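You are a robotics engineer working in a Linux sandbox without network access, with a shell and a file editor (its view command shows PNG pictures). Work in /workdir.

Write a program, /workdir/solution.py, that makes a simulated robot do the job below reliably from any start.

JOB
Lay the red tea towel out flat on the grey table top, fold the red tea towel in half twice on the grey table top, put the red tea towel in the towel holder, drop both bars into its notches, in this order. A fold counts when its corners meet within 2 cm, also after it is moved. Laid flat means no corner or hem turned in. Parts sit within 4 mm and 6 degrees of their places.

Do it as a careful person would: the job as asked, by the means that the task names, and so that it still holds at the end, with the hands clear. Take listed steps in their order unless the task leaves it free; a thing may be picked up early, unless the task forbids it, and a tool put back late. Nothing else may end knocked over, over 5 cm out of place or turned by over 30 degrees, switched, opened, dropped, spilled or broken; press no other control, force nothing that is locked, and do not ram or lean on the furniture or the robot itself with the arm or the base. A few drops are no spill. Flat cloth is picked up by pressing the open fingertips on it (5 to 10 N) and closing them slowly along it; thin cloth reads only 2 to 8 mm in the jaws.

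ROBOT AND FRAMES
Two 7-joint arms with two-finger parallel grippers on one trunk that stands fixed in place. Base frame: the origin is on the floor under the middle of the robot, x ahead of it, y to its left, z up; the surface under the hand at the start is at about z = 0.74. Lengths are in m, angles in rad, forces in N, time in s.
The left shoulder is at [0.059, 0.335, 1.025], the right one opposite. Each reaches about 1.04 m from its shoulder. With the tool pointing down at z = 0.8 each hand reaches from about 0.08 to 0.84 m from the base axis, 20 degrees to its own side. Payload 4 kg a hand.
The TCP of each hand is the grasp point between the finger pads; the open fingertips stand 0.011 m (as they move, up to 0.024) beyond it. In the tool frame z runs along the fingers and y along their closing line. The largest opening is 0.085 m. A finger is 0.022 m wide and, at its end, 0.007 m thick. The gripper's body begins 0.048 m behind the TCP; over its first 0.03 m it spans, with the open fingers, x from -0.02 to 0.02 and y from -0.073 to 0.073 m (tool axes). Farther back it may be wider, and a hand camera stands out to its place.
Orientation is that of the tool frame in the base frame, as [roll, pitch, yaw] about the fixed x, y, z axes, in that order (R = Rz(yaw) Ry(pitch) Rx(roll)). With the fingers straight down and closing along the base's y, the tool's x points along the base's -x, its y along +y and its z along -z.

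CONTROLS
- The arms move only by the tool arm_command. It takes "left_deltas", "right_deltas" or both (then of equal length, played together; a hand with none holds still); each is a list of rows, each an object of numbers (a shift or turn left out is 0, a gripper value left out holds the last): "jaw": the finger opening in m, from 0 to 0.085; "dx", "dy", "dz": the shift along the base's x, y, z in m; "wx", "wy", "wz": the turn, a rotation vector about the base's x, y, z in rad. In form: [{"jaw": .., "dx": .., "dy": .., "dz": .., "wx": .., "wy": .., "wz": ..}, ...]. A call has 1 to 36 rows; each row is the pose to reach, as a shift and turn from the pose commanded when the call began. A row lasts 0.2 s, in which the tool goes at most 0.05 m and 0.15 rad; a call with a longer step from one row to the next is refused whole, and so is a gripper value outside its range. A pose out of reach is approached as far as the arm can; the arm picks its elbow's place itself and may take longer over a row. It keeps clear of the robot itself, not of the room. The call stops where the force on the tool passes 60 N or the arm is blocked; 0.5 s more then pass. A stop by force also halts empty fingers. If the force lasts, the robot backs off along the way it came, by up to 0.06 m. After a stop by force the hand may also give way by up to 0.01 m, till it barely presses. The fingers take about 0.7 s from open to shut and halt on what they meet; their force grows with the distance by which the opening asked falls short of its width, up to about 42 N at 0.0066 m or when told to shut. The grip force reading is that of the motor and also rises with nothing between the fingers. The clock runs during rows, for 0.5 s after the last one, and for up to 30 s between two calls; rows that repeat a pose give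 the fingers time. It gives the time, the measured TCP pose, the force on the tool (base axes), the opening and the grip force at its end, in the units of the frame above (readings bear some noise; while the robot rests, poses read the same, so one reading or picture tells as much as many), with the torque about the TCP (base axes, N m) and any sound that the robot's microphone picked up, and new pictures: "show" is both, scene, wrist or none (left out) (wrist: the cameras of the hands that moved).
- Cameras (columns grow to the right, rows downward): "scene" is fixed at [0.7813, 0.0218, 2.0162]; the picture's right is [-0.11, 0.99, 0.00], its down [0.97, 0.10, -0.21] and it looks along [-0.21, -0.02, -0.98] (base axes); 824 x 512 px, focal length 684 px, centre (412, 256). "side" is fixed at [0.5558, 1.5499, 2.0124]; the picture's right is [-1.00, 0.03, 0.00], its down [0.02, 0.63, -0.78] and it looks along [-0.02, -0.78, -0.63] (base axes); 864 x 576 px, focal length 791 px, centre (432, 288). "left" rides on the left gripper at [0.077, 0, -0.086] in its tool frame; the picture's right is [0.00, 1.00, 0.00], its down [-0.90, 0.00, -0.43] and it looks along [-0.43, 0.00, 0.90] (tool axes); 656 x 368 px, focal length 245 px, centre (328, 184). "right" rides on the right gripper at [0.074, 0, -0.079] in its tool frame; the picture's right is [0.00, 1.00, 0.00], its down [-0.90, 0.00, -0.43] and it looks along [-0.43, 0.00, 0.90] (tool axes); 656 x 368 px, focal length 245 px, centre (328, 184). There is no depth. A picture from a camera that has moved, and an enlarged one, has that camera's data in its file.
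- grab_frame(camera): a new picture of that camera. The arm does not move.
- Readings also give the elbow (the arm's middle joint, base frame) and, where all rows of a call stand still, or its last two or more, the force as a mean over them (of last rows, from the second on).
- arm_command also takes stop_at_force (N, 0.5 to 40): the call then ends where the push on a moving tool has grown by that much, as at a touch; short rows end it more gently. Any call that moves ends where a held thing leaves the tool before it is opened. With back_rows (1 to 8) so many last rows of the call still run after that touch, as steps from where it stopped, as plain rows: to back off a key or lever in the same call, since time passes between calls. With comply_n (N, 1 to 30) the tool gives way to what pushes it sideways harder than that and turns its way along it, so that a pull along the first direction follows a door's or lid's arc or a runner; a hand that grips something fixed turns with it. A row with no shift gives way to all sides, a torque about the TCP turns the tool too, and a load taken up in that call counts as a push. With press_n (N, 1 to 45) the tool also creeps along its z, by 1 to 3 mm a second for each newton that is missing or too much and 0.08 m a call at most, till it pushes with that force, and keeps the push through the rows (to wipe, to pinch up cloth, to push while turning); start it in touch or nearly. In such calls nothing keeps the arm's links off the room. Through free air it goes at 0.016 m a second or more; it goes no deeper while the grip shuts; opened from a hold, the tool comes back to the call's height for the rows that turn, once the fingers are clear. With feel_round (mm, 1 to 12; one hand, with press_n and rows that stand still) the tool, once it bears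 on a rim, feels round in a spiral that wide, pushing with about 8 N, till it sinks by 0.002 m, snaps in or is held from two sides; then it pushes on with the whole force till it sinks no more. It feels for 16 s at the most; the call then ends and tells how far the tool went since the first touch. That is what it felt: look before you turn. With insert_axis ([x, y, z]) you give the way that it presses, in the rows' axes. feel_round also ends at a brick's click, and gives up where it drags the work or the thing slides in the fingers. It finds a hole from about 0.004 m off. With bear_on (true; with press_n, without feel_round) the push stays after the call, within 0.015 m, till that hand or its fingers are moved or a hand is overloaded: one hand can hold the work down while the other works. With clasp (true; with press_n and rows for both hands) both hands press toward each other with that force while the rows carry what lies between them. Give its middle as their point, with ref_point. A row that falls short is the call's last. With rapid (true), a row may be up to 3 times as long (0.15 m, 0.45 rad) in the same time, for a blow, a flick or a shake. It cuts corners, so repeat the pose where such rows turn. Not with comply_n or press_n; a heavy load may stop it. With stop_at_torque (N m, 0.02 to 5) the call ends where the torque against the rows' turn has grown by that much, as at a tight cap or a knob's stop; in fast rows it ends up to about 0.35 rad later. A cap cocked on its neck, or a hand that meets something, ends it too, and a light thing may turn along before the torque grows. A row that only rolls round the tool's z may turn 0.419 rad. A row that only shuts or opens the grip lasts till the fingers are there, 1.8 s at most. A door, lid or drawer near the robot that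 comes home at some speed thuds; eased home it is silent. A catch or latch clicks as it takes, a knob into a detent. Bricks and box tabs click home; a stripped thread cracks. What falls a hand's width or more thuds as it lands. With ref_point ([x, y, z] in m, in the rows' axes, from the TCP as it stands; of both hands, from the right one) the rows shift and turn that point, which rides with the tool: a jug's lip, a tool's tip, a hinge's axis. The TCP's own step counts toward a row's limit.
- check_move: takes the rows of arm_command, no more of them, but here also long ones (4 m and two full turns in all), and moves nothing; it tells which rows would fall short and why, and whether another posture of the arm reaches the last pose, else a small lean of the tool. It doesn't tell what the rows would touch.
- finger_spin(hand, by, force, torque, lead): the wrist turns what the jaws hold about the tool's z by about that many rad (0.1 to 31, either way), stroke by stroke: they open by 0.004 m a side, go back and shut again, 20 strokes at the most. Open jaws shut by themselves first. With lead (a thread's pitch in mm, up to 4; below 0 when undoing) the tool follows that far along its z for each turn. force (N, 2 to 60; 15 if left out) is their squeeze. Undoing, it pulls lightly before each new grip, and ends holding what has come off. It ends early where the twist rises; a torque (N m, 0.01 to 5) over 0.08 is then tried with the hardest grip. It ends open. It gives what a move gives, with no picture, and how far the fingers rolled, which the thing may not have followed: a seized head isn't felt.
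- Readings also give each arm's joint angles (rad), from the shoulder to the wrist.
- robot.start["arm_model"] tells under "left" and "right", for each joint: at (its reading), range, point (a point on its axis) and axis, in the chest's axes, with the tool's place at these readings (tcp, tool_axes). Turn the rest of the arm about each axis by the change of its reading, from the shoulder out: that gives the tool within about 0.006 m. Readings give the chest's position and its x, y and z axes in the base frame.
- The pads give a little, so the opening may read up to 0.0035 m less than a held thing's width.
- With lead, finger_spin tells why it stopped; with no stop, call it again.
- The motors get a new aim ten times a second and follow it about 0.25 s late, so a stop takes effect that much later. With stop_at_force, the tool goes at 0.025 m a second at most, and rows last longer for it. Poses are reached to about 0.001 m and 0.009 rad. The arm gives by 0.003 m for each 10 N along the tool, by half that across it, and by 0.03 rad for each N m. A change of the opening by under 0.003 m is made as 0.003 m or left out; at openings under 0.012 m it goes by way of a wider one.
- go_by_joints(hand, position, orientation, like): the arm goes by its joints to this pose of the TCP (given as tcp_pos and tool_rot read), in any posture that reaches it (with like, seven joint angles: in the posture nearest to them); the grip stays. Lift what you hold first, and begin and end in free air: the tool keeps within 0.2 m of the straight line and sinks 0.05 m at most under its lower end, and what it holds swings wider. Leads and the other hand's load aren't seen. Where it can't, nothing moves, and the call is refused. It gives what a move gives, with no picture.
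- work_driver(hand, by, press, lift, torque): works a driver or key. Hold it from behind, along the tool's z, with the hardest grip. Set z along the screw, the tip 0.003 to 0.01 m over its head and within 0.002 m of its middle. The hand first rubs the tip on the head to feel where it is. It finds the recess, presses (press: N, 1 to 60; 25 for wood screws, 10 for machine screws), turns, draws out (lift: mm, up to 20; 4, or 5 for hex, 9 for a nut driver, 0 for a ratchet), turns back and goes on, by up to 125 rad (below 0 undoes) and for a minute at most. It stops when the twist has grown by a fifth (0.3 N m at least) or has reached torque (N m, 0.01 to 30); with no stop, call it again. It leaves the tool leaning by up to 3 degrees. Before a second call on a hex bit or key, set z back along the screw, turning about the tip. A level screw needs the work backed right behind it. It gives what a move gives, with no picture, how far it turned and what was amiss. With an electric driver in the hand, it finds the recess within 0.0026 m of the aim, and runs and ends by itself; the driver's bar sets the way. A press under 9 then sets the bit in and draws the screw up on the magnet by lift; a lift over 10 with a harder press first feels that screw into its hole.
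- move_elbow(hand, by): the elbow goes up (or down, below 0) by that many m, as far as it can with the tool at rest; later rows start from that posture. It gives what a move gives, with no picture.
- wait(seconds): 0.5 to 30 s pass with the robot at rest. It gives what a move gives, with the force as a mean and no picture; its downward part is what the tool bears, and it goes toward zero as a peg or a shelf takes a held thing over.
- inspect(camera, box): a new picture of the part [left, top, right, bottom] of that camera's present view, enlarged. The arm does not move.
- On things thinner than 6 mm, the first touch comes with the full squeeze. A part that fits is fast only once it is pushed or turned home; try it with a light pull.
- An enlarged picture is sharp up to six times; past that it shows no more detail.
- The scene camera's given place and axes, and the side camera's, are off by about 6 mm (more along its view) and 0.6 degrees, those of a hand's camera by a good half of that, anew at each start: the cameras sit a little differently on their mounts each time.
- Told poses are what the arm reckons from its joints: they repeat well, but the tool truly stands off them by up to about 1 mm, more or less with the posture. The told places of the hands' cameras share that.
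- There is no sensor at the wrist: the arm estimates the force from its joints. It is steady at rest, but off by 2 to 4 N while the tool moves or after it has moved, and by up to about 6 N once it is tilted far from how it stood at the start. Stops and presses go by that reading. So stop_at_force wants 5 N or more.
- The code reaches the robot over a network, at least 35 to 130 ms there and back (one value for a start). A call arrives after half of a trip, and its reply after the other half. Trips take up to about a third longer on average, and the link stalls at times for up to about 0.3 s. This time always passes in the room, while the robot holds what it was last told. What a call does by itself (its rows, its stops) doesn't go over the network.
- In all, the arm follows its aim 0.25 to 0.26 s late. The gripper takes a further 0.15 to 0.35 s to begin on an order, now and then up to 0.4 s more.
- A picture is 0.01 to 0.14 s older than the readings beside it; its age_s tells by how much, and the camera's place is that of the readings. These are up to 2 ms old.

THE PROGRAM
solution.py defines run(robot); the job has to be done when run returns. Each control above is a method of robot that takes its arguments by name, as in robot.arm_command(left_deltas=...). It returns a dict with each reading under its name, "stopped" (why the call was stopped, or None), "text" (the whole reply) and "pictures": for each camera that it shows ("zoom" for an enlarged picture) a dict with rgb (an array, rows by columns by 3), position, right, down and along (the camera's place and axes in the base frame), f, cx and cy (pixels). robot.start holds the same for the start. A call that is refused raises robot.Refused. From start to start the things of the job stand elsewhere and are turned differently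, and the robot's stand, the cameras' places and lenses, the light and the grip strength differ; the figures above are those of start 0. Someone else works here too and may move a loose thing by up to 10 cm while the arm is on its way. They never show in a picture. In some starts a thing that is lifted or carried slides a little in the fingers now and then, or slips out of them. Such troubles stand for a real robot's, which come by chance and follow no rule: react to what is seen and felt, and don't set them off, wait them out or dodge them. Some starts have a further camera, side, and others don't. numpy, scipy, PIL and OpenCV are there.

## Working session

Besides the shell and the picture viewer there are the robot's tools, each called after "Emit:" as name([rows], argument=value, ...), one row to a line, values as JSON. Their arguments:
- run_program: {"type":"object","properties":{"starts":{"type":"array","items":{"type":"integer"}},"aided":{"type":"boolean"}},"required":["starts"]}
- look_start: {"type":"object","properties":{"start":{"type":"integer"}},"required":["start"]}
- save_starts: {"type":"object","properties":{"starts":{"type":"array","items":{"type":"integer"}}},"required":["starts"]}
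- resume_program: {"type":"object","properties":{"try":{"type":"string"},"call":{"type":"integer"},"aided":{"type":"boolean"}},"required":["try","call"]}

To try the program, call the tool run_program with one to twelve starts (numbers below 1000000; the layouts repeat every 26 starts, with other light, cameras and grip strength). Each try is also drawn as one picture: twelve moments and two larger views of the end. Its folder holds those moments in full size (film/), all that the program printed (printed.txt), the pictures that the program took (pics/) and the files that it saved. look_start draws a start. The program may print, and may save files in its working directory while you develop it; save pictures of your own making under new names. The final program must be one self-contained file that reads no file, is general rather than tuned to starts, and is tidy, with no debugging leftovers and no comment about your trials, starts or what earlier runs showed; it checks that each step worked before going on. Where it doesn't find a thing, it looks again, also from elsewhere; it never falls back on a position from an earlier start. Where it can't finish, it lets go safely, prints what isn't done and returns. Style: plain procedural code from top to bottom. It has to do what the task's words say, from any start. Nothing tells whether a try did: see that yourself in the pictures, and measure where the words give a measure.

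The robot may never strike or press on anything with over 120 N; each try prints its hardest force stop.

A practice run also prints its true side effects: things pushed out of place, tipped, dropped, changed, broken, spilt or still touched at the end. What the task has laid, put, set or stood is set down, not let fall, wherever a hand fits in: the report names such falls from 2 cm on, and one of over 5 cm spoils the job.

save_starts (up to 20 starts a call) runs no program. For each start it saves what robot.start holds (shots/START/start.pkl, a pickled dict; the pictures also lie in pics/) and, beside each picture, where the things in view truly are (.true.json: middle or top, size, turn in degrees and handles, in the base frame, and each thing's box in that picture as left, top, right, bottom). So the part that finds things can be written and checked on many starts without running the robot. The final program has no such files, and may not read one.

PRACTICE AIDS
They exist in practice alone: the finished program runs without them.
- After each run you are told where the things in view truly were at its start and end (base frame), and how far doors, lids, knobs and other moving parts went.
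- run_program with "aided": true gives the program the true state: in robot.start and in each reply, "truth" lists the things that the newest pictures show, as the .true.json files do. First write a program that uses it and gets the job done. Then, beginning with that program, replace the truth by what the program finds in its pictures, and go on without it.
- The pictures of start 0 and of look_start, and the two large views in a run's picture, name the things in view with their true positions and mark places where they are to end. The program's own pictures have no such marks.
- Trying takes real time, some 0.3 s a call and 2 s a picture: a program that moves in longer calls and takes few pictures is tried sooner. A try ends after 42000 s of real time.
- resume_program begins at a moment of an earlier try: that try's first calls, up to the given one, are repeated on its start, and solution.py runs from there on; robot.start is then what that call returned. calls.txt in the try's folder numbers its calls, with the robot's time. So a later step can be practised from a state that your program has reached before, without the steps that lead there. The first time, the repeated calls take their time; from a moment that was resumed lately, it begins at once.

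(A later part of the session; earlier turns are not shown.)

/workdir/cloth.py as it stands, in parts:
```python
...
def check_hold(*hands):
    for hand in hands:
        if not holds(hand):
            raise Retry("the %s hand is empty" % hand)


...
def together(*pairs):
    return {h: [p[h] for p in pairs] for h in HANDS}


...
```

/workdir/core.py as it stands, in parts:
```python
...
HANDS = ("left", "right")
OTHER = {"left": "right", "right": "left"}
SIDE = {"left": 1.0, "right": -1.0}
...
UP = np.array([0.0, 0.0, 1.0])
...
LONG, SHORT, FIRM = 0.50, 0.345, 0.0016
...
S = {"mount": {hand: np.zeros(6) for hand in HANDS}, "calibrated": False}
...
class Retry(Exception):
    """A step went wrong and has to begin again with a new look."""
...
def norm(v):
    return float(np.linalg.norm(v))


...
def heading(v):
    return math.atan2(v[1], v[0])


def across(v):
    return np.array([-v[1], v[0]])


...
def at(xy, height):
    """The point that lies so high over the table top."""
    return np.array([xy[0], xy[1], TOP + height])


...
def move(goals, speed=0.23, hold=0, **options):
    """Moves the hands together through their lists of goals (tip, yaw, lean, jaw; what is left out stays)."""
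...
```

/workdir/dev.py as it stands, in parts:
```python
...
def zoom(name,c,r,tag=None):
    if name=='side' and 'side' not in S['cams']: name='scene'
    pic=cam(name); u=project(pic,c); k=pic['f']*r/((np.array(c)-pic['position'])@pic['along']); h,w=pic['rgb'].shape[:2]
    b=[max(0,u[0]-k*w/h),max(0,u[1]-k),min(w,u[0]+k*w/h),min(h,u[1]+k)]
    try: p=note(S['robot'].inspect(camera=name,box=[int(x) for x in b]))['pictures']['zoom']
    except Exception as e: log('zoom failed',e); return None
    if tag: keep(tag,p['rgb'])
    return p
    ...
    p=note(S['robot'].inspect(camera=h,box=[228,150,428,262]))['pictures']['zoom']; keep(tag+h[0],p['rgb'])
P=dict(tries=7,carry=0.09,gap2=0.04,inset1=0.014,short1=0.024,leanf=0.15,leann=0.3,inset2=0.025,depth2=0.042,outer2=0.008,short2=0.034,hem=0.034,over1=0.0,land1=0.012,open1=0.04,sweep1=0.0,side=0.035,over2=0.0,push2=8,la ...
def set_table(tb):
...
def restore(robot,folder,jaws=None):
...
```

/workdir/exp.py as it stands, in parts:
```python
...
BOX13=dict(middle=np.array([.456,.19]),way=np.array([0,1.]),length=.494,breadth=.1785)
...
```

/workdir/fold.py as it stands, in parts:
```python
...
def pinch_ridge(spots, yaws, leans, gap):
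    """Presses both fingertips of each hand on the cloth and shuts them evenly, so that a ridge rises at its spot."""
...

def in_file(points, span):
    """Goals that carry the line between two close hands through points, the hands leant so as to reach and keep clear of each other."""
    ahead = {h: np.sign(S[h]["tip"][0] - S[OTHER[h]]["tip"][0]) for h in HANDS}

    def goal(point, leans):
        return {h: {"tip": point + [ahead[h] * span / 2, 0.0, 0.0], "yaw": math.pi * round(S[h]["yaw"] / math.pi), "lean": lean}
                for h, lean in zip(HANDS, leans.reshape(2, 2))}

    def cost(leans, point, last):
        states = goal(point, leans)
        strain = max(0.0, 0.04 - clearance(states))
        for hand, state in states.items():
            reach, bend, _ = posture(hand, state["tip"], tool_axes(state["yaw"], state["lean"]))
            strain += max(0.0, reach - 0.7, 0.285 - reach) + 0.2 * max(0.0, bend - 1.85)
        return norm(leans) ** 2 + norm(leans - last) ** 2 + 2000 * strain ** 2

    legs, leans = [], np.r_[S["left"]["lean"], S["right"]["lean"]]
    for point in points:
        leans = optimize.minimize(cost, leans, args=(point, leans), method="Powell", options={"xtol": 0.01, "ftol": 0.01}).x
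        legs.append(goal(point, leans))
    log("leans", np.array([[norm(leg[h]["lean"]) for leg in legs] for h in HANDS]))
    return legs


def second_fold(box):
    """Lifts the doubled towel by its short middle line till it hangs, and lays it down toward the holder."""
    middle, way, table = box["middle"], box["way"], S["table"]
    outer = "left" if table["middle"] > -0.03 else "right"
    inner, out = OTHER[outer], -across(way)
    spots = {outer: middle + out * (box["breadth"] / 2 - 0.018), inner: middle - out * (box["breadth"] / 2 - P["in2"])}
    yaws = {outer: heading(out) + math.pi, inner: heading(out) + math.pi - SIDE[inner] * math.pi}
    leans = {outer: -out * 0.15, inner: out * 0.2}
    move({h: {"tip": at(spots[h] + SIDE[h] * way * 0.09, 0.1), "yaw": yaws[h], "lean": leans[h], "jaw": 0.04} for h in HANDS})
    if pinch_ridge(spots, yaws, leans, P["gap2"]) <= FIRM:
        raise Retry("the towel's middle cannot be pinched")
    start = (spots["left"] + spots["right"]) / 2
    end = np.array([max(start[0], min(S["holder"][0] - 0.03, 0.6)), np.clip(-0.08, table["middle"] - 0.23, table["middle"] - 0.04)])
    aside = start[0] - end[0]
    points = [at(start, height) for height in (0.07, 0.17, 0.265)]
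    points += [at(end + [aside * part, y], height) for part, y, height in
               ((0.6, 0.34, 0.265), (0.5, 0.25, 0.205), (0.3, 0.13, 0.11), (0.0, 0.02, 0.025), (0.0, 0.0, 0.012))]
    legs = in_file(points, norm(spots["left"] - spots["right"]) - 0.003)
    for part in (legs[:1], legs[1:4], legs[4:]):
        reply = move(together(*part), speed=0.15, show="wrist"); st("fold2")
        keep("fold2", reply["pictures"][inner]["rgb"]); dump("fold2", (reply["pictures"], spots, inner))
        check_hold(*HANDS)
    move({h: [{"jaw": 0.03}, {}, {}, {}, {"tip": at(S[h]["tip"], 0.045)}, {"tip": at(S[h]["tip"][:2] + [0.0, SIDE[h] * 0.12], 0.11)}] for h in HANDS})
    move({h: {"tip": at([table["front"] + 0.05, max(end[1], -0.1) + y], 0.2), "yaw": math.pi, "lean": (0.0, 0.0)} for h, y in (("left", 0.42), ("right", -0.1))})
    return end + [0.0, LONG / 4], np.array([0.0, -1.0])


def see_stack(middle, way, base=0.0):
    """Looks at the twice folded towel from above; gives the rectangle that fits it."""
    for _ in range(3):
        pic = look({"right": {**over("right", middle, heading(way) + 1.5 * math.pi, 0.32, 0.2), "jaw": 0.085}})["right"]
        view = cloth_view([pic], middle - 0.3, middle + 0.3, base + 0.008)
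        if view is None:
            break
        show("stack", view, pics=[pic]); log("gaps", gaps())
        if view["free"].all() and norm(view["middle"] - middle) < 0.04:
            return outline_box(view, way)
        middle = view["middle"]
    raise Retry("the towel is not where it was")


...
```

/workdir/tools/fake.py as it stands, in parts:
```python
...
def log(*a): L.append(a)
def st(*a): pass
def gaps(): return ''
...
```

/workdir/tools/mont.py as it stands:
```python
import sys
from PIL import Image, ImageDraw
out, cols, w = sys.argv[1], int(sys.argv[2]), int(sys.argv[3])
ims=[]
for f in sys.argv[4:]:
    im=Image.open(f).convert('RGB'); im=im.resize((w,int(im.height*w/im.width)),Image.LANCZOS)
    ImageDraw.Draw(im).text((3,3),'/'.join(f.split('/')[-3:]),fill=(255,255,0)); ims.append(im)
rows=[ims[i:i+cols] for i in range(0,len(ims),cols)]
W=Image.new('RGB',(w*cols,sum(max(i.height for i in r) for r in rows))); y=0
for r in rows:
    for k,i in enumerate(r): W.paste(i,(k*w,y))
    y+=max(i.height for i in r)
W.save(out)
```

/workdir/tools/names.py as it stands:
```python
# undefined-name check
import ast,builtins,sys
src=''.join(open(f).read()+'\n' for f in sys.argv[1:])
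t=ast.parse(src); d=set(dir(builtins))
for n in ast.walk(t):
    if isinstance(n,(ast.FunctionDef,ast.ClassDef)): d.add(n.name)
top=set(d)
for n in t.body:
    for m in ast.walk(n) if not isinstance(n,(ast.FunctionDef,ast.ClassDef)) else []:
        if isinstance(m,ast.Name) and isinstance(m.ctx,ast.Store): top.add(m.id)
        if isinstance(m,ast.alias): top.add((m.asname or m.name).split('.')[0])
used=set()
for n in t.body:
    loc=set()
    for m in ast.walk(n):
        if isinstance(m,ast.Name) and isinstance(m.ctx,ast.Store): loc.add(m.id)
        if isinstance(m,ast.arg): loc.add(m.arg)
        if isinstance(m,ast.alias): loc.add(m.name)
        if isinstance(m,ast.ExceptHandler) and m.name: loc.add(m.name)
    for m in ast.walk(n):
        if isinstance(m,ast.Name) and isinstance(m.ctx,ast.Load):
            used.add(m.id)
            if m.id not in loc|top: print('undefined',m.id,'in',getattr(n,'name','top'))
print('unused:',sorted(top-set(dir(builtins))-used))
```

```bash
cd /workdir; cat find.py bars.py; cat runs/030_start13/solution.py; cat runs/024_start18/solution.py
```

```text
# ---------------------------------------------------------------- finding the table, the holder and the bars

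def ramp(values, zero, one):
    return np.clip((values - zero) / (one - zero), 0.0, 1.0)


def looks_like(rgb, shown):
    """How much each place looks like the table, the holder's pale wood and a bar's dark wood, from 0 to 1."""
    red, yellow, light = tints(rgb, shown)
    return {"table": ramp(np.hypot(red, yellow), 0.13, 0.07) * ramp(np.abs(light), 0.7, 0.45),
            "holder": ramp(yellow, 0.08, 0.42) * ramp(red, 0.8, 0.6),
            "bar": ramp(red, 0.1, 0.3) * ramp(red, 0.95, 0.75) * ramp(light, -0.05, -0.3) * ramp(yellow - 0.5 * red, 0.25, 0.15)}


def table_edge(pics, low, high, axis, sign):
    """Where between low and high the grey top begins (sign 1) or ends (sign -1) along x (axis 0) or y (axis 1); None if not seen."""
    cell, steps, seen = 0.002, 0.0, 0.0
    for pic in pics:
        rgb, shown = from_above(pic, low, high, 0.0, cell)
        if shown.sum() > 500:
            rgb = cv2.blur(rgb, (7, 1) if axis == 0 else (1, 7))
            grey, plain = looks_like(rgb, shown)["table"] > 0.3, tints(rgb, shown)[0] < 0.4
            tone, grey, plain, shown = (np.moveaxis(a, axis, 0)[::-sign] for a in (np.log(rgb + 6.0), grey, plain, shown))
            shown = ndimage.binary_erosion(shown[:-4] & shown[4:], np.ones((1, 9)))
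            change = np.minimum(np.linalg.norm(tone[4:] - tone[:-4], axis=2), 0.15)
            steps, seen = steps + (change * (shown & grey[:-4] & plain[4:])).sum(1), seen + shown.sum(1)
    rows = np.arange(low[axis], high[axis], cell)[::-sign][2:-2]
    step = steps / np.maximum(seen, 100) * np.ones(len(rows))
    sharp = np.flatnonzero(step > max(0.05, 0.7 * step.max()))
    return float(np.mean(rows[sharp[sharp < sharp[0] + 5]])) if len(sharp) else None


def best_match(pic, kind, low, high, height, shape, ring, angles):
    """Candidates (score, x, y, angle), the best first, for a filled rectangle of that kind with a clear ring round it."""
    cell = 0.004
    rgb, shown = from_above(pic, low, high, height, cell)
    likeness = looks_like(cv2.GaussianBlur(rgb, (0, 0), 0.5), shown)[kind].astype(np.float32)
    field = np.where(shown, likeness - 0.5, 0.0).astype(np.float32)
    reach = np.arange(-(k := int(norm(shape) / 2 / cell) + 8), k + 1) * cell
    x, y = np.meshgrid(reach, reach, indexing="ij")
    scores = []
    for angle in angles:
        out = np.maximum(np.abs(x * math.cos(angle) + y * math.sin(angle)) - shape[0] / 2, np.abs(y * math.cos(angle) - x * math.sin(angle)) - shape[1] / 2)
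        inside, outside = (out < 0) & (out > -0.012), (out > 0.004) & (out < 0.004 + ring)
        scores.append(cv2.filter2D(field, -1, (inside / inside.sum() - outside / outside.sum()).astype(np.float32), borderType=cv2.BORDER_CONSTANT))
    score, turned = np.max(scores, 0), np.argmax(scores, 0)
    peaks = np.argwhere((score == ndimage.maximum_filter(score, 7)) & (score > 0.3))
    return sorted(((score[i, j], low[0] + i * cell, low[1] + j * cell, angles[turned[i, j]]) for i, j in peaks), reverse=True)


def placed(pose, points):
    """Points given in a thing's own axes, in the base frame."""
    return pose[:2] + np.outer(points[:, 0], along(pose[2])) + np.outer(points[:, 1], across(along(pose[2])))


def fit_edges(pic, kind, pose, model):
    """Refines a pose (x, y, angle, height of the foot) by edge points (u, v, top, bottom, outward u, outward v); None if they don't fit."""
    pose, model, eye = np.array(pose, float), np.array(model, float), np.array(pic["position"])
    rgb, shown = from_above(pic, pose[:2] - 0.3, pose[:2] + 0.3, 0.0, 0.004)
    for reach in (0.021, 0.006, 0.003):
        steps = np.arange(-reach - 0.003, reach + 0.0031, 0.00025)
        points, normals = placed(pose, model), placed(np.r_[0.0, 0.0, pose[2]], model[:, 4:])
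        z = TOP + np.where(np.sum((eye[:2] - points) * normals, 1) < 0, model[:, 2], model[:, 3])
        xy = points[:, None] + steps[:, None] * normals[:, None]
        colours, free = sample(pic, np.dstack([xy, np.broadcast_to(z[:, None] + pose[3], xy.shape[:2])]))
        like = looks_like(np.vstack([colours.reshape(-1, 3), rgb[shown]]), np.r_[np.zeros(free.size, bool), np.ones(shown.sum(), bool)])
        like = like[kind][:free.size].reshape(free.shape)
        slope = np.abs(ndimage.gaussian_filter1d(colours[..., 0] - colours[..., 2], 3, axis=1, order=1, mode="nearest"))
        edge = (slope / (np.median(slope.max(1)) + 1e-6))[:, 12:-12] * ramp(like[:, :-24] - like[:, 24:], 0.1, 0.4)
        edge *= free[:, :-24] & free[:, 24:]
        good = edge.max(1) > 0.35
        if min(np.sum(good & (model[:, 4:] @ side > 0.5)) for side in ((1, 0), (-1, 0), (0, 1), (0, -1))) < 3:
            return None
        rays = ((points + steps[12:-12][edge.argmax(1)][:, None] * normals - eye[:2]) / (eye[2] - z - pose[3])[:, None])[good]

        def misfit(p):
            return np.sum((eye[:2] + rays * (eye[2] - z[good] - p[3])[:, None] - placed(p, model[good])) * normals[good], 1)

        fit = optimize.least_squares(misfit, pose, loss="soft_l1" if reach > 0.01 else "cauchy", f_scale=0.0006)
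        pose = fit.x
    S["fit"] = (kind, int(good.sum()), len(good), round(float(np.median(np.abs(fit.fun))), 5))
    return pose if np.median(np.abs(fit.fun)) < 0.0012 and good.mean() > 0.35 else None


def rough_holder(pic, low, high):
    """The holder's pose (x, y, angle of its short sides, 0), or None."""
    found = best_match(pic, "holder", low, high, RIM, HOLDER, 0.016, np.radians(np.arange(-45, 46, 3)))
    return np.r_[found[0][1:], 0.0] if found else None


def exact_holder(pic, pose):
    clear = [v for v in np.linspace(-0.156, 0.156, 53) if abs(abs(v) - NOTCH_AT - 0.003) > 0.032]
    model = [(s * HOLDER[0] / 2, v, RIM, 0.0, s, 0) for s in (-1, 1) for v in clear]
    model += [(u, s * HOLDER[1] / 2, RIM, 0.0, 0, s) for s in (-1, 1) for u in np.linspace(-0.11, 0.11, 25)]
    return fit_edges(pic, "holder", pose, model)


def rough_bars(pic, low, high):
    """The poses (x, y, angle, height of the foot) of the bars that the picture shows, the plainest first."""
    found, bars = [], []
    for foot in (0.0, 0.02, NOTCH_FLOOR - 0.004, 0.055):
        matches = best_match(pic, "bar", low, high, foot + CAP / 2, (BAR, SHAFT), 0.008, np.radians(np.arange(-88, 91, 2)))
        found += [(*match, foot) for match in matches]
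    for score, *pose in sorted(found, reverse=True):
        if score > 0.42 and all(abs((pose[:2] - b[:2]) @ across(along(b[2]))) > 0.025 or abs(wrap(pose[2] - b[2], math.pi)) > 0.4 for b in bars):
            bars.append(np.array(pose))
    return bars[:2]


def exact_bar(pic, pose):
    model = [(u, s * SHAFT / 2, (CAP + SHAFT) / 2, (CAP - SHAFT) / 2, 0, s) for s in (-1, 1) for u in np.linspace(-0.105, 0.105, 12)]
    model += [(s * BAR / 2, v, CAP - 0.001, 0.001, s, 0) for s in (-1, 1) for v in np.linspace(-0.007, 0.007, 10)]
    return fit_edges(pic, "bar", pose, model)
# ---------------------------------------------------------------- the bars

def box_corners(pose, size, height):
    """The corners of a level rectangle round a pose."""
    return [at(p, height) for p in placed(pose, np.array([[-1, -1], [-1, 1], [1, 1], [1, -1]]) * size / 2)]


def see_holder():
    """Measures the holder from above with the right hand's camera; gives its pose and the enlarged picture."""
    for tries in range(5):
        guess = S["holder"]
        jaw = 0.0 if holds("right") else 0.085
        pic = look({"right": {**over("right", guess[:2], math.pi, 0.44 + 0.02 * tries, 0.22), "jaw": jaw}})["right"]
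        pose = rough_holder(pic, guess[:2] - 0.35, guess[:2] + 0.35)
        if pose is not None and norm(pose[:2] - guess[:2]) < 0.025:
            pic = enlarged("right", pic, box_corners(pose, HOLDER + (0.13, 0.08), RIM))
            exact = exact_holder(pic, pose)
            keep("holder", pic["rgb"]); dump("holder", pic); log("holder", pose, exact is not None and exact.round(4).tolist(), S.get("fit"), truth_of("towel holder"))
            if exact is not None:
                S["holder"] = np.r_[exact[:3], 0.0]
                return S["holder"], pic
        elif pose is None:
            pose = rough_holder(grab("scene"), *EVERYWHERE)
        S["holder"] = guess if pose is None else pose
    raise Trouble("the holder is not found")


def notch_line(holder, side):
    """The pose of a bar that sits in the holder's left (side 1) or right (side -1) pair of notches."""
    return np.r_[holder[:2] + side * NOTCH_AT * across(along(holder[2])), holder[2], NOTCH_FLOOR - (CAP - SHAFT) / 2]


def lies_on(bar, line):
    return norm(bar[:2] - line[:2]) < 0.05 and abs((bar[:2] - line[:2]) @ across(along(line[2]))) < 0.015 and abs(wrap(bar[2] - line[2], math.pi)) < 0.1


def is_seated(pic, line):
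    bar = exact_bar(pic, line)
    log("seated?", None if bar is None else (bar - line).round(4).tolist(), S.get("fit"))
    return bar is not None and bool(np.all(np.abs(np.r_[(bar - line)[:2] @ turn([0, 0, line[2]])[:2, :2], (bar - line)[2:]]) < [0.003, 0.004, 0.025, 0.005]))


def loose_bars(holder, taken):
    """Yields rough poses of bars that are not in their notches, looking in one place after the other."""
    for offset in ((-0.2, 0.0), (0.0, 0.0), None, (-0.1, 0.25), (0.2, 0.0)):
        if offset is None:
            bars = rough_bars(grab("scene"), *EVERYWHERE)
        else:
            xy = holder[:2] + offset
            bars = rough_bars(look({"right": {**over("right", xy, math.pi, 0.4), "jaw": 0.05}})["right"], xy - 0.35, xy + 0.35)
        log("bars at", offset, [b.round(3).tolist() for b in bars])
        yield from (bar for bar in sorted(bars, key=lambda b: (b[3] < 0.03, b[0])) if not any(lies_on(bar, line) for line in taken))


def see_bar(guess):
    """Measures a bar from close above; None if it is not there."""
    for _ in range(3):
        yaw = math.pi + wrap(guess[2] + math.pi / 2, math.pi)
        pic = look({"right": {**over("right", guess[:2], yaw, guess[3] + 0.24, 0.1), "jaw": 0.05}})["right"]
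        bars = rough_bars(pic, guess[:2] - 0.28, guess[:2] + 0.28)
        bar = min(bars, key=lambda b: norm(b[:2] - guess[:2]) + 2 * abs((b[:2] - guess[:2]) @ across(along(guess[2]))), default=None)
        if bar is None:
            return None
        if norm(bar[:2] - guess[:2]) < 0.025:
            pic = enlarged("right", pic, box_corners(bar, np.array([BAR + 0.07, 0.12]), bar[3]))
            exact = exact_bar(pic, bar)
            keep("bar", pic["rgb"]); dump("bar", pic); log("bar", bar, exact is not None and exact.round(4).tolist(), S.get("fit"), truth_of("dark wooden bar"))
            if exact is not None:
                return np.r_[exact[:3], exact[3] if exact[3] > 0.006 else 0.0]
        guess = bar
    return None


def bar_grip(pose, yaw, offset, pitch, lift=0.0):
    """The hand's goal on a bar's shaft, so far from its middle and leaning along it by pitch."""
    tip = at(pose[:2] + offset * along(yaw), pose[3] + CAP / 2 + lift) + (0.008 - 0.008 * abs(pitch)) * tool_axes(yaw, pitch * along(yaw))[:, 2]
    return {"tip": tip, "yaw": yaw, "lean": pitch * along(yaw)}


def plan_grip(bar, line, holder):
    """Yaws at the bar and at its notches, offset and pitch with which the arm reaches both and the fingers clear the prongs."""
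    prongs = placed(holder, np.array([(u * HOLDER[0] / 2, v * NOTCH_AT + w) for u in (-1, 1) for v in (-1, 1) for w in (-0.02, 0.0, 0.02)]))
    plans = []
    for yaws in ((wrap(bar[2], math.pi) + i * math.pi, line[2] + j * math.pi) for i in range(3) for j in range(3)):
        for offset in np.linspace(-0.06, 0.06, 13):
            near = np.abs((prongs - bar[:2] - offset * along(yaws[0])) @ np.array([along(yaws[0]), across(along(yaws[0]))]).T)
            touches = np.any((near[:, 0] < 0.026) & (near[:, 1] < 0.054))
            for pitch in np.linspace(-0.5, 0.5, 11):
                plans.append((abs(offset) * 8 + abs(pitch) + touches + 0.05 * abs(yaws[0] - yaws[1]) + 0.1 * abs(yaws[1] - math.pi), *yaws, offset, pitch))
    for _, first, second, offset, pitch in sorted(plans):
        goals = [bar_grip(pose, yaw, offset, pitch, lift) for pose, yaw in ((bar, first), (line, second)) for lift in (0.0, 0.08)]
        spans = [posture("right", g["tip"], tool_axes(g["yaw"], g["lean"]))[:2] for g in goals]
        if all(0.277 < s < 0.71 and b < 1.88 for s, b in spans) and all(yaw_room("right", g["tip"], g["yaw"]) > 0.3 for g in goals):
            return first, second, offset, pitch
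    raise Retry("a bar is out of reach")


def lower(goal):
    """Lowers the right hand gently to its goal; gives by how much something keeps it higher."""
    move({"right": goal}, speed=0.02, stop_at_force=6)
    return tip_of("right")[2] - goal["tip"][2]


def check_bar_held():
    if not SHAFT - 0.005 < width("right") < SHAFT + 0.002:
        raise Retry("the bar is not in the hand")


def rise(height):
    move({"right": {"tip": at(S["right"]["tip"], max(height, S["right"]["tip"][2] - TOP))}})


def set_bar(bar, side):
    """Takes a bar and lowers it into a pair of notches, shifting it lengthwise if an end cap lands on the prongs."""
    line = notch_line(S["holder"], side)
    first, second, offset, pitch = plan_grip(bar, line, S["holder"])
    log("plan", first, second, offset, pitch)
    move({"right": [{**bar_grip(bar, first, offset, pitch, 0.09), "jaw": 0.026}, bar_grip(bar, first, offset, pitch, 0.025)]})
    if lower(bar_grip(bar, first, offset, pitch)) > 0.005:
        raise Retry("the fingers met something beside the bar")
    move({"right": [{"jaw": 0.0}, {}, {}, {}]})
    check_bar_held()
    carry = CARRY - line[3]
    pic = move({"right": [bar_grip(bar, first, offset, pitch, max(0.01, CARRY - bar[3])), bar_grip(line, second, offset, pitch, carry)]},
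               speed=0.12, show="wrist")["pictures"]["right"]
    check_bar_held()
    seen = rough_holder(pic, line[:2] - 0.35, line[:2] + 0.35)
    log("holder still?", None if seen is None else (seen - S["holder"]).round(3).tolist(), truth_of("dark wooden bar"))
    if seen is None or norm(seen[:2] - S["holder"][:2]) > 0.012 or abs(seen[2] - S["holder"][2]) > 0.06:
        line = notch_line(see_holder()[0], side)
        second += wrap(line[2] - second, math.pi)
    move({"right": [bar_grip(line, second, offset, pitch, carry), bar_grip(line, second, offset, pitch, 0.032)]}, speed=0.12)
    check_bar_held()
    heights = []
    for shift in (0.0, 0.003, -0.003, 0.006, -0.006, 0.01, -0.01, 0.0):
        goal = bar_grip(line, second, offset + shift, pitch)
        if heights:
            move({"right": [{"tip": S["right"]["tip"] + 0.005 * UP}, {"tip": goal["tip"] + (heights[-1] + 0.005) * UP}]})
        heights.append(lower(goal)); log("shift", shift, "high", heights[-1])
        if heights[-1] < max(0.007, heights[0] - 0.006):
            return


def drop_bars():
    """Goes on until the pictures show a bar seated in each pair of notches."""
    for _ in range(8):
        try:
            holder, pic = see_holder()
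            lines = {side: notch_line(holder, side) for side in (-1, 1)}
            bars = rough_bars(pic, holder[:2] - 0.25, holder[:2] + 0.25)
            seated = [side for side, line in lines.items() if is_seated(pic, line)]
            taken = [side for side, line in lines.items() if side in seated or any(lies_on(bar, line) for bar in bars)]
            log("seated", seated, "taken", taken)
            if len(seated) == 2:
                return
            side = next(s for s in lines if s not in (seated if len(taken) == 2 else taken))
            guesses = [lines[side]] if side in taken else loose_bars(holder, [lines[s] for s in taken])
            bar = next((b for b in map(see_bar, guesses) if b is not None), None)
            if bar is None:
                raise Retry("no loose bar is seen")
            set_bar(bar, side)
        except Retry as why:
            log("again:", str(why)[:70])
            if holds("right"):
                lower({"tip": at(S["right"]["tip"], 0.003)})
        move({"right": [{"jaw": 0.026}, {}, {}, {}]})
        rise(0.14)
    raise Trouble("the bars are not both in their notches")
for f in ('core','find','cloth','fold','bars','main','dev'): exec(open(f'/workdir/{f}.py').read())
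def run(robot):
    begin(robot); P.update(carry=0.07,in2=0.022,tries=9,cdepth=0.027)
    P.update(gap2={13:.03,4:.036,7:.03,9:.036,18:.033,3:.033}[START])
    try:
        S['holder']=find_holder(); find_zone(robot.start['pictures']['scene'])
        box=lay_flat(); log('FLAT')
        first_fold(box); log('FOLD1')
        box=measure(survey(),0.004)
        guess=second_fold(box); log('FOLD2')
        see_holder()
        box=see_stack(*guess); st('stack'); zoom('side',at(box['middle'],0),0.13,'stack')
        into_holder(box); log('IN')
        see_stack(S['holder'][:2],along(S['holder'][2]-math.pi/2),0.008); st('in')
    except (Trouble,Retry) as why: log('TROUBLE',why)
    st('end'); log('gaps',gaps(),truth_of('towel holder'))
for f in ('core','find','cloth','fold','bars','main','dev'): exec(open(f'/workdir/{f}.py').read())
def run(robot):
    begin(robot); P['snaps']=1; P['carry']={0:0.07,4:0.09,9:0.11,13:0.09,18:0.07,3:0.11}.get(START,0.09)
    try:
        S['holder']=find_holder(); find_zone(robot.start['pictures']['scene'])
        box=lay_flat(); log('FLAT')
        first_fold(box); log('FOLD1')
        box=measure(survey(),0.004)
        guess=second_fold(box); log('FOLD2')
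        see_holder()
        box=see_stack(*guess); st('stack')
        into_holder(box); log('IN')
        see_stack(S['holder'][:2],along(S['holder'][2]-math.pi/2),0.008); st('in')
        drop_bars(); log('BARS')
    except (Trouble,Retry) as why: log('TROUBLE',why)
    st('end'); log('gaps',gaps(),truth_of('towel holder'),truth_of('dark wooden bar'))
```

```bash
cd /workdir; cat solution.py; ls runs | tail -8; d=$(ls -d runs/036*|head -1); cut -c1-260 $d/log.txt | head -50; cat tools/last.sh; cat tools/fake.py
```

```text
for f in ('core','find','cloth','fold','bars','main','dev','exp'): exec(open(f'/workdir/{f}.py').read())
def rows_to(h,states):
    tcp,axes=tool_pose(h); out=[]
    for s in states:
        aim=tool_axes(s['yaw'],s['lean']); step=np.r_[s['tip']-TCP_TO_TIP*aim[:,2]-tcp,turn_vector(aim@axes.T)]
        out.append(dict(zip(('dx','dy','dz','wx','wy','wz'),map(float,step))))
    return out
def run(robot):
    restore(robot,'030_start13')
    for y,z in ((0.19,0.03),(0.19,0.27),(0.02,0.27),(0.02,0.03)):
        move({'left':{'tip':at([.53,y+.12],z),'yaw':math.pi,'lean':(0,0),'jaw':0.0},'right':{'tip':at([.39,y-.12],z),'yaw':2*math.pi,'lean':(0,0),'jaw':0.0}})
        log('elbows',[(np.round(S['now'][h+'_elbow'],2).tolist(),posture(h,S[h]['tip'],tool_axes(S[h]['yaw'],S[h]['lean']))[2].round(2).tolist()) for h in HANDS])
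        for a,b,to,ti in ((0,0,0,0),(0,.2,0,0),(.15,.2,0,0),(0,0,.15,.15),(0,0,.3,.3),(0,0,0,.5),(0,0,.5,0),(.08,.08,.2,.2)):
            spans=[0.24]+list(np.arange(0.22,0.069,-0.01))
            L=[dict(tip=at([.53,y+(0.12 if i==0 else 0)],z),yaw=math.pi,lean=np.array([-a,-to])) for i,s in enumerate(spans)]
            R=[dict(tip=at([.53-s,y-(0.12 if i==0 else 0)],z),yaw=2*math.pi,lean=np.array([b,ti])) for i,s in enumerate(spans)]
            t=robot.check_move(left_deltas=rows_to('left',L),right_deltas=rows_to('right',R))['text']
            m=re.search(r'rows? (\d+)',t); k=int(m.group(1))-1 if m else len(spans)-1
            log(y,z,(a,b,to,ti),'span',round(float(spans[k]),3),'model',int(1000*clearance({'left':L[k],'right':R[k]})),'meet' if 'meet' in t else t[:110].replace('\n',' '))
030_start7
030_start9
031_start13
032_start13
033_start13
034_start13
035_start13
036_start13
zone {'near': 0.28, 'front': 0.37, 'far': 0.97, 'left': 0.474, 'right': -0.097, 'middle': 0.189} [0.566, -0.324, 0.0, 0.0] [-0.18, -0.097]
mount [0.0006, 0.0013, 0.0005, 0.0015, 0.0026, 0.003] 0.0226
mount [-0.0002, -0.0015, -0.0002, -0.0049, -0.0002, 0.0002] 0.0325
elbows [([0.33, 0.2, 1.32], [0.33, 0.32, 1.35]), ([0.36, -0.19, 1.28], [0.25, -0.1, 1.32])]
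0.19 0.03 (0, 0, 0, 0) span 0.12 model -26 meet
0.19 0.03 (0, 0.2, 0, 0) span 0.07 model -46 every row is in reach
0.19 0.03 (0.15, 0.2, 0, 0) span 0.07 model -29 every row is in reach
0.19 0.03 (0, 0, 0.15, 0.15) span 0.07 model -22 every row is in reach
0.19 0.03 (0, 0, 0.3, 0.3) span 0.07 model -6 every row is in reach
0.19 0.03 (0, 0, 0, 0.5) span 0.07 model -6 every row is in reach
0.19 0.03 (0, 0, 0.5, 0) span 0.07 model -6 every row is in reach
0.19 0.03 (0.08, 0.08, 0.2, 0.2) span 0.07 model -2 every row is in reach
elbows [([0.23, 0.23, 1.4], [0.22, 0.32, 1.41]), ([0.3, -0.23, 1.36], [0.19, -0.17, 1.39])]
0.19 0.27 (0, 0, 0, 0) span 0.21 model -22 meet
0.19 0.27 (0, 0.2, 0, 0) span 0.17 model -10 meet
0.19 0.27 (0.15, 0.2, 0, 0) span 0.18 model -6 meet
0.19 0.27 (0, 0, 0.15, 0.15) span 0.07 model -22 every row is in reach
0.19 0.27 (0, 0, 0.3, 0.3) span 0.07 model -6 every row is in reach
0.19 0.27 (0, 0, 0, 0.5) span 0.07 model -6 every row is in reach
0.19 0.27 (0, 0, 0.5, 0) span 0.07 model -6 every row is in reach
0.19 0.27 (0.08, 0.08, 0.2, 0.2) span 0.07 model -2 every row is in reach
elbows [([0.22, 0.16, 1.38], [0.24, 0.26, 1.4]), ([0.22, -0.36, 1.41], [0.14, -0.27, 1.43])]
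0.02 0.27 (0, 0, 0, 0) span 0.21 model 22 meet
0.02 0.27 (0, 0.2, 0, 0) span 0.17 model 36 meet
0.02 0.27 (0.15, 0.2, 0, 0) span 0.21 model 73 meet
0.02 0.27 (0, 0, 0.15, 0.15) span 0.07 model -22 every row is in reach
0.02 0.27 (0, 0, 0.3, 0.3) span 0.07 model -6 every row is in reach
0.02 0.27 (0, 0, 0, 0.5) span 0.07 model -6 every row is in reach
0.02 0.27 (0, 0, 0.5, 0) span 0.07 model -6 every row is in reach
0.02 0.27 (0.08, 0.08, 0.2, 0.2) span 0.07 model -2 every row is in reach
elbows [([0.29, 0.11, 1.3], [0.33, 0.22, 1.33]), ([0.34, -0.31, 1.34], [0.26, -0.19, 1.37])]
0.02 0.03 (0, 0, 0, 0) span 0.15 model 3 meet
0.02 0.03 (0, 0.2, 0, 0) span 0.1 model -19 meet
0.02 0.03 (0.15, 0.2, 0, 0) span 0.1 model 0 meet
0.02 0.03 (0, 0, 0.15, 0.15) span 0.07 model -22 every row is in reach
0.02 0.03 (0, 0, 0.3, 0.3) span 0.07 model -6 every row is in reach
0.02 0.03 (0, 0, 0, 0.5) span 0.07 model -6 every row is in reach
0.02 0.03 (0, 0, 0.5, 0) span 0.07 model -6 every row is in reach
0.02 0.03 (0.08, 0.08, 0.2, 0.2) span 0.07 model -2 every row is in reach
cd /workdir; date; d=$(ls -td runs/0* | head -1); echo $d; tail -n +4 $d/log.txt | grep -v -E "${3:-^   tight}" | cut -c1-200; python3 tools/mont.py /tmp/m.jpg ${1:-4} ${2:-450} $d/v*.jpg
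# kinematic dry run of the fold / carry / look motions for all table places
import pickle,sys
for f in ('core','find','cloth','fold','bars','main','dev'): exec(open(f'/workdir/{f}.py').read())
L=[]
def log(*a): L.append(a)
def st(*a): pass
def gaps(): return ''
P.update(carry=0.07,gap2=0.032,in2=0.022,cdepth=.03)
def keep(*a): pass
def dump(*a): pass
def close_look(aims):
    look({h: {**over(h, t["point"] + 0.02 * t["inward"], yaw, 0.225, 0.24), "jaw": 0.07} for h, (t, yaw) in aims.items()}); return {h:t for h,(t,y) in aims.items()}
class Fake:
    def __init__(s):
        s.p={'left':np.array([.43,.2,1.1]),'right':np.array([.43,-.3,1.1])}; s.r={h:tool_axes(math.pi,(0,0)) for h in HANDS}; s.t=0; s.stat={}
    def rep(s):
        d={'stopped':None,'text':'','time_s':s.t,'pictures':{h:{'position':np.zeros(3),'right':UP,'down':UP,'along':UP,'rgb':0} for h in HANDS}}
        for h in HANDS: d.update({h+'_tcp_pos':s.p[h],h+'_tool_rot':Rotation.from_matrix(s.r[h]).as_euler('xyz'),h+'_width':0.003,h+'_joint angles':[0]*7})
        return d
    def arm_command(s,**k):
        for h in HANDS:
            if h+'_deltas' in k:
                prev=np.zeros(6)
                for row in k[h+'_deltas']:
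                    v=np.array([row[x] for x in ('dx','dy','dz','wx','wy','wz')])
                    assert norm(v[:3]-prev[:3])<=0.05 and norm(turn_vector(turn(v[3:])@turn(prev[3:]).T))<=0.15,(v,prev); prev=v
                s.p[h]=s.p[h]+v[:3]; s.r[h]=turn(v[3:])@s.r[h]; n=len(k[h+'_deltas'])
        s.t+=0.2*n+0.5
        return s.rep()
_play=play
def play(paths,**o):
    st_=S['robot'].stat
    for i in range(len(next(iter(paths.values())))):
        z={h:paths[h][i] if h in paths else S[h] for h in HANDS}
        st_['gap']=min(st_.get('gap',9),clearance(z))
        for h in HANDS:
            sp,b,_=posture(h,z[h]['tip'],tool_axes(z[h]['yaw'],z[h]['lean']))
            st_['room']=min(st_.get('room',9),yaw_room(h,z[h]['tip'],z[h]['yaw'])); st_['lean']=max(st_.get('lean',0),norm(z[h]['lean'])); st_['span']=max(st_.get('span',0),sp); st_['bend']=max(st_.get('bend',0),b)
    return _play(paths,**o)
def stage(name,fn):
    S['robot'].stat={}; r=None
    try: r=fn(); err=''
    except Retry as e: err='!!'+str(e)
    x=S['robot'].stat; print(f" {name}:g{x.get('gap',0)*1000:.0f} r{x.get('room',0):.1f} l{x.get('lean',0):.1f}{' S%.3f'%x['span'] if x.get('span',0)>0.72 else ''}{err}",end=''); return r
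if __name__=='__main__':
  for tb in [(.578,.026),(.678,-.424),(.578,-.374),(.678,.026),(.778,.026),(.578,-.174),(.728,-.324),(.728,-.024),(.678,-.074),(.578,-.274),(.778,-.224),(.628,-.224),(.778,-.124)]:
    for h in HANDS: S.pop(h,None)
    S['robot']=Fake(); note(S['robot'].rep())
    for h in HANDS: S[h]={'yaw':math.pi,'jaw':0.085}; read_hand(h)
    set_table(tb); S['holder']=np.array([tb[0]-.06,tb[1]-.3,0,0]); T=S['table']; print(tb,end='')
    stage('sv',survey_pictures); m=np.array([T['front']+SHORT/2,T['middle']])
    stage('cal',lambda:[look({h: over(h, m+[0,SIDE[h]*.16], side_yaw(h) + SIDE[h] * by, height, 0.2) for h in HANDS}) for by, height in ((0.0, 0.26), (math.pi / 2, 0.3), (math.pi, 0.26), (math.pi, 0.44), (math.pi / 2, 0.44))]+[survey_pictures(),look({h: over(h, m+[0,SIDE[h]*.2], side_yaw(h), 0.27, 0.2) for h in HANDS})])
    ends=[dict(point=np.array([T['front']+.02,T['middle']+k*.245]),inward=unit([1,-k]),clean=True) for k in (1,-1)]
    stage('hem',lambda:lay_from_hem(ends,0.0))
    def drop(hs):
        move(pair(T['near']+.08,.39,.38,yaw=math.pi,lean=(0,0),jaw=0.0))
        for h in hs: S[h]['jaw']=0.04
        put_down()
    stage('pd',lambda:[drop(x) for x in ([],['left'],['right'])])
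    stage('tip',lambda:[take_tip('left',ends[0]),let_go()])
    stage('f1',lambda:first_fold(dict(middle=m,way=np.array([0,1.]),length=LONG,breadth=SHORT)))
    m=np.array([T['front']+SHORT/4,T['middle']]); look({h: over(h, m+[0,SIDE[h]*.2], side_yaw(h), 0.27, 0.2) for h in HANDS})
    g=stage('f2',lambda:second_fold(dict(middle=m,way=np.array([0,1.]),length=LONG,breadth=SHORT/2)))
    print(*[[''.join(str(int(round(v*10))) for v in r) for r in a[1]] for a in L if a[0]=='leans'][-1:],end='')
    if g:
        stage('lk',lambda:[look({'right':over('right',S['holder'][:2],math.pi,.44,.22)}),look({"right": over("right", g[0], heading(g[1]) + 1.5 * math.pi, 0.32, 0.2)})])
        stage('in',lambda:into_holder(dict(middle=g[0],way=g[1],length=LONG/2,breadth=SHORT/2)))
        end=S['holder'][:2]-[0,.09]; p=trail(g[0]+g[1]*.085,heading(g[1]),end,-math.pi/2); ax=np.array([xy-0.17*along(c) for xy,c in p])
        print(' wall off',np.round(np.interp(0,-(ax[:,1]-S['holder'][1]-.166),ax[:,0]-end[0]),3),'max',np.round(max(xy[0] for xy,c in p)-end[0],3),'end',np.round(p[-1][0]-end,3),round(math.degrees(p[-1][1])),end='')
    print()
```

```bash
cd /workdir; cp fold.py tools/fold_030.py; cp cloth.py tools/cloth_030.py
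python3 - <<'EOF'
s=open('fold.py').read()
a=s.index('def in_file'); b=s.index('def see_stack')
new='''def second_fold(box):
    """Lifts the doubled towel by its short middle line till it hangs, and lays it down toward the holder."""
    middle, way, table = box["middle"], box["way"], S["table"]
    outer = "left" if table["middle"] > -0.03 else "right"
    inner, out = OTHER[outer], -across(way)
    spots = {outer: middle + out * (box["breadth"] / 2 - P["out2"]), inner: middle - out * (box["breadth"] / 2 - P["in2"])}
    yaws = {outer: heading(out) + math.pi, inner: heading(out) + math.pi - SIDE[inner] * math.pi}
    upright = dict.fromkeys(HANDS, (0.0, 0.0))
    move({h: {"tip": at(spots[h] + SIDE[h] * way * aside, 0.1), "yaw": yaws[h], "lean": (0.0, 0.0), "jaw": P["gap2"]} for h, aside in ((inner, 0.0), (outer, 0.2))})
    if pinch_ridge({inner: spots[inner]}, yaws, upright, P["gap2"]) < 0.0035:
        raise Retry("the towel's two layers cannot be pinched")
    if P["snaps"]: zoom("side", at(middle, 0), 0.2, "in")
    move({inner: {"tip": S[inner]["tip"] + 0.005 * UP, "lean": -SIDE[inner] * way * 0.4}})
    if pinch_ridge({outer: spots[outer]}, yaws, upright, P["gap2"]) < FIRM:
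        raise Retry("the towel's middle cannot be pinched")
    if P["snaps"]: zoom("side", at(middle, 0), 0.2, "out")
    start, span = (spots["left"] + spots["right"]) / 2, norm(spots["left"] - spots["right"]) - 0.003
    end = np.array([max(start[0], min(S["holder"][0] - 0.03, 0.58)), np.clip(-0.08, table["middle"] - 0.23, table["middle"] - 0.04)])
    aside = start[0] - end[0]
    points = [(at(start, height), 0.0) for height in (0.07, 0.17, 0.265)]
    points += [(at(end + [aside * part, y], height), ahead * P["ahead"]) for part, y, height, ahead in
               ((0.6, 0.34, 0.265, 0.0), (0.5, 0.25, 0.205, 0.2), (0.3, 0.13, 0.11, 0.6), (0.0, 0.02, 0.025, 1.0), (0.0, 0.0, 0.012, 1.0))]
    legs = [{h: {"tip": point + [(span if h == outer else -span) / 2, 0.0, 0.0], "yaw": yaws[h] - heading(out), "lean": (0.0, ahead - SIDE[h] * 0.25)}
             for h in HANDS} for point, ahead in points]
    for part in (legs[:1], legs[1:4], legs[4:]):
        move(together(*part), speed=0.15); st("fold2"); log("gaps", gaps())
        if P["snaps"]: zoom("side", (S["left"]["tip"] + S["right"]["tip"]) / 2 + [0, 0.05, -0.05], 0.2, "fold2")
        check_hold(*HANDS)
    move({h: [{"jaw": 0.03}, {}, {}, {}, {"tip": at(S[h]["tip"], 0.055)}, {"tip": at(S[h]["tip"][:2] + [0.0, SIDE[h] * 0.12], 0.11)}] for h in HANDS})
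    move({h: {"tip": at([table["front"] + 0.05, max(end[1], -0.1) + y], 0.2), "yaw": math.pi, "lean": (0.0, 0.0)} for h, y in (("left", 0.42), ("right", -0.1))})
    return end + [0.0, LONG / 4], np.array([0.0, -1.0])


'''
open('fold.py','w').write(s[:a]+new+s[b:])
s=open('dev.py').read()
s=s.replace("P=dict(tries=7,carry=0.09,gap2=0.04,","P=dict(tries=9,carry=0.07,gap2=0.054,in2=0.018,out2=0.02,ahead=0.0,cdepth=0.027,")
open('dev.py','w').write(s)
s=open('tools/fake.py').read()
s=s.replace("P.update(carry=0.07,gap2=0.032,in2=0.022,cdepth=.03)\n","").replace("h+'_width':0.003","h+'_width':0.004")
open('tools/fake.py','w').write(s)
EOF
cat > solution.py <<'EOF'
for f in ('core','find','cloth','fold','bars','main','dev','exp'): exec(open(f'/workdir/{f}.py').read())
def run(robot):
    restore(robot,'030_start13'); P['snaps']=1
    try:
        guess=second_fold(BOX13); log('FOLD2'); st('done'); log('gaps',gaps())
        zoom('side',at(guess[0],0),0.13,'stack')
        box=see_stack(*guess)
    except (Trouble,Retry) as why: log('TROUBLE',why)
EOF
python3 tools/fake.py; python3 tools/names.py core.py find.py cloth.py fold.py bars.py main.py dev.py exp.py solution.py
```

```text
(0.578, 0.026) sv:g121 r1.5 l0.0 cal:g121 r0.9 l0.0 hem:g230 r0.9 l0.2 pd:g221 r1.5 l0.7 tip:g293 r2.6 l0.0 f1:g236 r0.9 l0.2 f2:g12 r0.5 l0.4 lk:g159 r2.3 l0.0 in:g178 r2.4 l0.0 wall off 0.001 max 0.012 end [ 0.001 -0.003] -90
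(0.678, -0.424) sv:g136 r1.4 l0.1 cal:g126 r0.8 l0.1 hem:g260 r1.0 l0.2 pd:g222 r1.5 l0.7 tip:g331 r1.5 l0.4 f1:g264 r1.0 l0.0 f2:g12 r0.6 l0.4 lk:g360 r2.5 l0.2 in:g379 r2.4 l0.1 wall off 0.001 max 0.016 end [-0.001 -0.003] -90
(0.578, -0.374) sv:g114 r1.5 l0.0 cal:g114 r0.9 l0.0 hem:g249 r1.0 l0.2 pd:g221 r1.6 l0.6 tip:g332 r1.6 l0.3 f1:g253 r1.0 l0.3 f2:g12 r0.6 l0.4 lk:g287 r2.5 l0.0 in:g306 r2.4 l0.0 wall off 0.001 max 0.013 end [-0.001 -0.003] -90
(0.678, 0.026) sv:g121 r1.5 l0.0 cal:g121 r0.9 l0.0 hem:g260 r1.1 l0.2 pd:g221 r1.5 l0.7 tip:g293 r2.6 l0.0 f1:g264 r1.1 l0.0 f2:g12 r0.4 l0.4 lk:g200 r2.4 l0.0 in:g217 r2.5 l0.0 wall off 0.001 max 0.016 end [ 0.002 -0.003] -90
(0.778, 0.026) sv:g154 r1.5 l0.1 cal:g140 r1.0 l0.2 hem:g260 r1.3 l0.5 pd:g221 r1.6 l0.8 tip:g286 r2.6 l0.1 f1:g264 r1.3 l0.0 f2:g12 r0.4 l0.4 lk:g163 r2.4 l0.1 in:g181 r2.5 l0.1 wall off -0.003 max 0.042 end [ 0.01  -0.002] -88
(0.578, -0.174) sv:g114 r1.9 l0.0 cal:g114 r1.2 l0.0 hem:g257 r1.7 l0.1 pd:g221 r1.8 l0.4 tip:g312 r2.0 l0.0 f1:g232 r1.8 l0.3 f2:g12 r0.4 l0.4 lk:g159 r2.4 l0.0 in:g178 r2.4 l0.0 wall off 0.001 max 0.013 end [-0.001 -0.002] -90
(0.728, -0.324) sv:g120 r1.6 l0.0 cal:g120 r1.0 l0.1 hem:g260 r1.4 l0.2 pd:g221 r1.7 l0.6 tip:g327 r1.8 l0.3 f1:g264 r1.4 l0.0 f2:g12 r0.4 l0.4 lk:g249 r2.6 l0.1 in:g268 r2.6 l0.1 wall off 0.003 max 0.032 end [-0.002 -0.001] -91
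(0.728, -0.024) sv:g126 r1.6 l0.0 cal:g126 r1.0 l0.1 hem:g260 r1.4 l0.3 pd:g221 r1.6 l0.7 tip:g297 r2.5 l0.0 f1:g264 r1.4 l0.0 f2:g12 r0.3 l0.4 lk:g174 r2.5 l0.1 in:g193 r2.5 l0.0 wall off 0.001 max 0.032 end [ 0.005 -0.001] -90
(0.678, -0.074) sv:g114 r1.7 l0.0 cal:g114 r1.0 l0.0 hem:g260 r1.5 l0.1 pd:g221 r1.7 l0.5 tip:g306 r2.3 l0.0 f1:g264 r1.5 l0.0 f2:g12 r0.3 l0.4 lk:g199 r2.5 l0.0 in:g216 r2.5 l0.0 wall off 0.002 max 0.016 end [ 0.    -0.002] -91
(0.578, -0.274) sv:g114 r1.8 l0.0 cal:g114 r1.0 l0.0 hem:g260 r1.5 l0.1 pd:g221 r1.7 l0.5 tip:g317 r1.8 l0.1 f1:g263 r1.6 l0.4 f2:g12 r0.3 l0.4 lk:g189 r2.5 l0.0 in:g208 r2.5 l0.0 wall off 0.001 max 0.013 end [-0.001 -0.003] -90
(0.778, -0.224) sv:g118 r1.8 l0.0 cal:g118 r1.2 l0.1 hem:g260 r1.6 l0.3 pd:g224 r1.8 l0.6 tip:g318 r2.0 l0.3 f1:g264 r1.7 l0.0 f2:g12 r0.2 l0.5 lk:g157 r2.5 l0.2 in:g177 r2.5 l0.1 wall off 0.004 max 0.042 end [-0.002 -0.002] -91
(0.628, -0.224) sv:g114 r1.9 l0.0 cal:g114 r1.1 l0.0 hem:g260 r1.7 l0.0 pd:g221 r1.8 l0.4 tip:g313 r1.9 l0.1 f1:g259 r1.7 l0.2 f2:g12 r0.2 l0.4 lk:g177 r2.5 l0.0 in:g196 r2.5 l0.0 wall off 0.001 max 0.013 end [-0.001 -0.003] -90
(0.778, -0.124) sv:g118 r1.8 l0.0 cal:g118 r1.2 l0.1 hem:g260 r1.6 l0.3 pd:g223 r1.8 l0.6 tip:g307 r2.2 l0.2 f1:g264 r1.6 l0.0 f2:g12 r0.3 l0.4 lk:g157 r2.5 l0.1 in:g177 r2.5 l0.0 wall off 0.005 max 0.042 end [ 0.001 -0.001] -91
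unused: ['START', 'begin', 'drop_bars', 'find_holder', 'find_zone', 'first_fold', 'fold2_pose', 'hem_x', 'into_holder', 'lay_flat', 'level_yaw', 'lift_look', 'on_plane', 'ridge', 'rise_of', 'saved_view', 'scoop', 'set_table', 'snap', 'tryit']
```

Emit:
resume_program(try="030_start13", call=64, aided=true)

```text
start 13: the program ran to its end; ended at 245 s after 19 calls; force stops 0; side effects: none; picture: runs/037_start13/film.png
truly, at the start (base frame, m): red tea towel middle [0.476, 0.128, 0.765], its own corners [[0.43, 0.209, 0.746], [0.386, 0.098, 0.741], [0.46, 0.003, 0.782], [0.596, 0.232, 0.741]], 19% lying open; grey table top top [0.628, -0.024, 0.74], turned -90.0 degrees; towel holder top [0.568, -0.324, 0.748], turned -90.0 degrees; dark wooden bar middle [0.334, -0.237, 0.751], turned 6.0 degrees; dark wooden bar middle [0.403, -0.319, 0.751], turned -180.0 degrees; towel holder middle [0.568, -0.324, 0.77], turned -90.0 degrees
truly, at the end (base frame, m): red tea towel middle [0.54, 0.057, 0.744], its own corners [[0.47, 0.189, 0.755], [0.48, 0.182, 0.752], [0.473, 0.185, 0.748], [0.472, 0.174, 0.745]], 26% lying open; grey table top top [0.628, -0.024, 0.74], turned -90.0 degrees; towel holder top [0.568, -0.324, 0.748], turned -90.0 degrees; dark wooden bar middle [0.334, -0.237, 0.751], turned 6.0 degrees; dark wooden bar middle [0.403, -0.319, 0.751], turned -180.0 degrees; scrap dish middle [0.393, 0.584, 0.751], turned -90.0 degrees; tap handle middle [0.478, 0.724, 0.892], turned -90.0 degrees; ribbed cover nut middle [0.518, 0.724, 0.852], turned -90.0 degrees
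```

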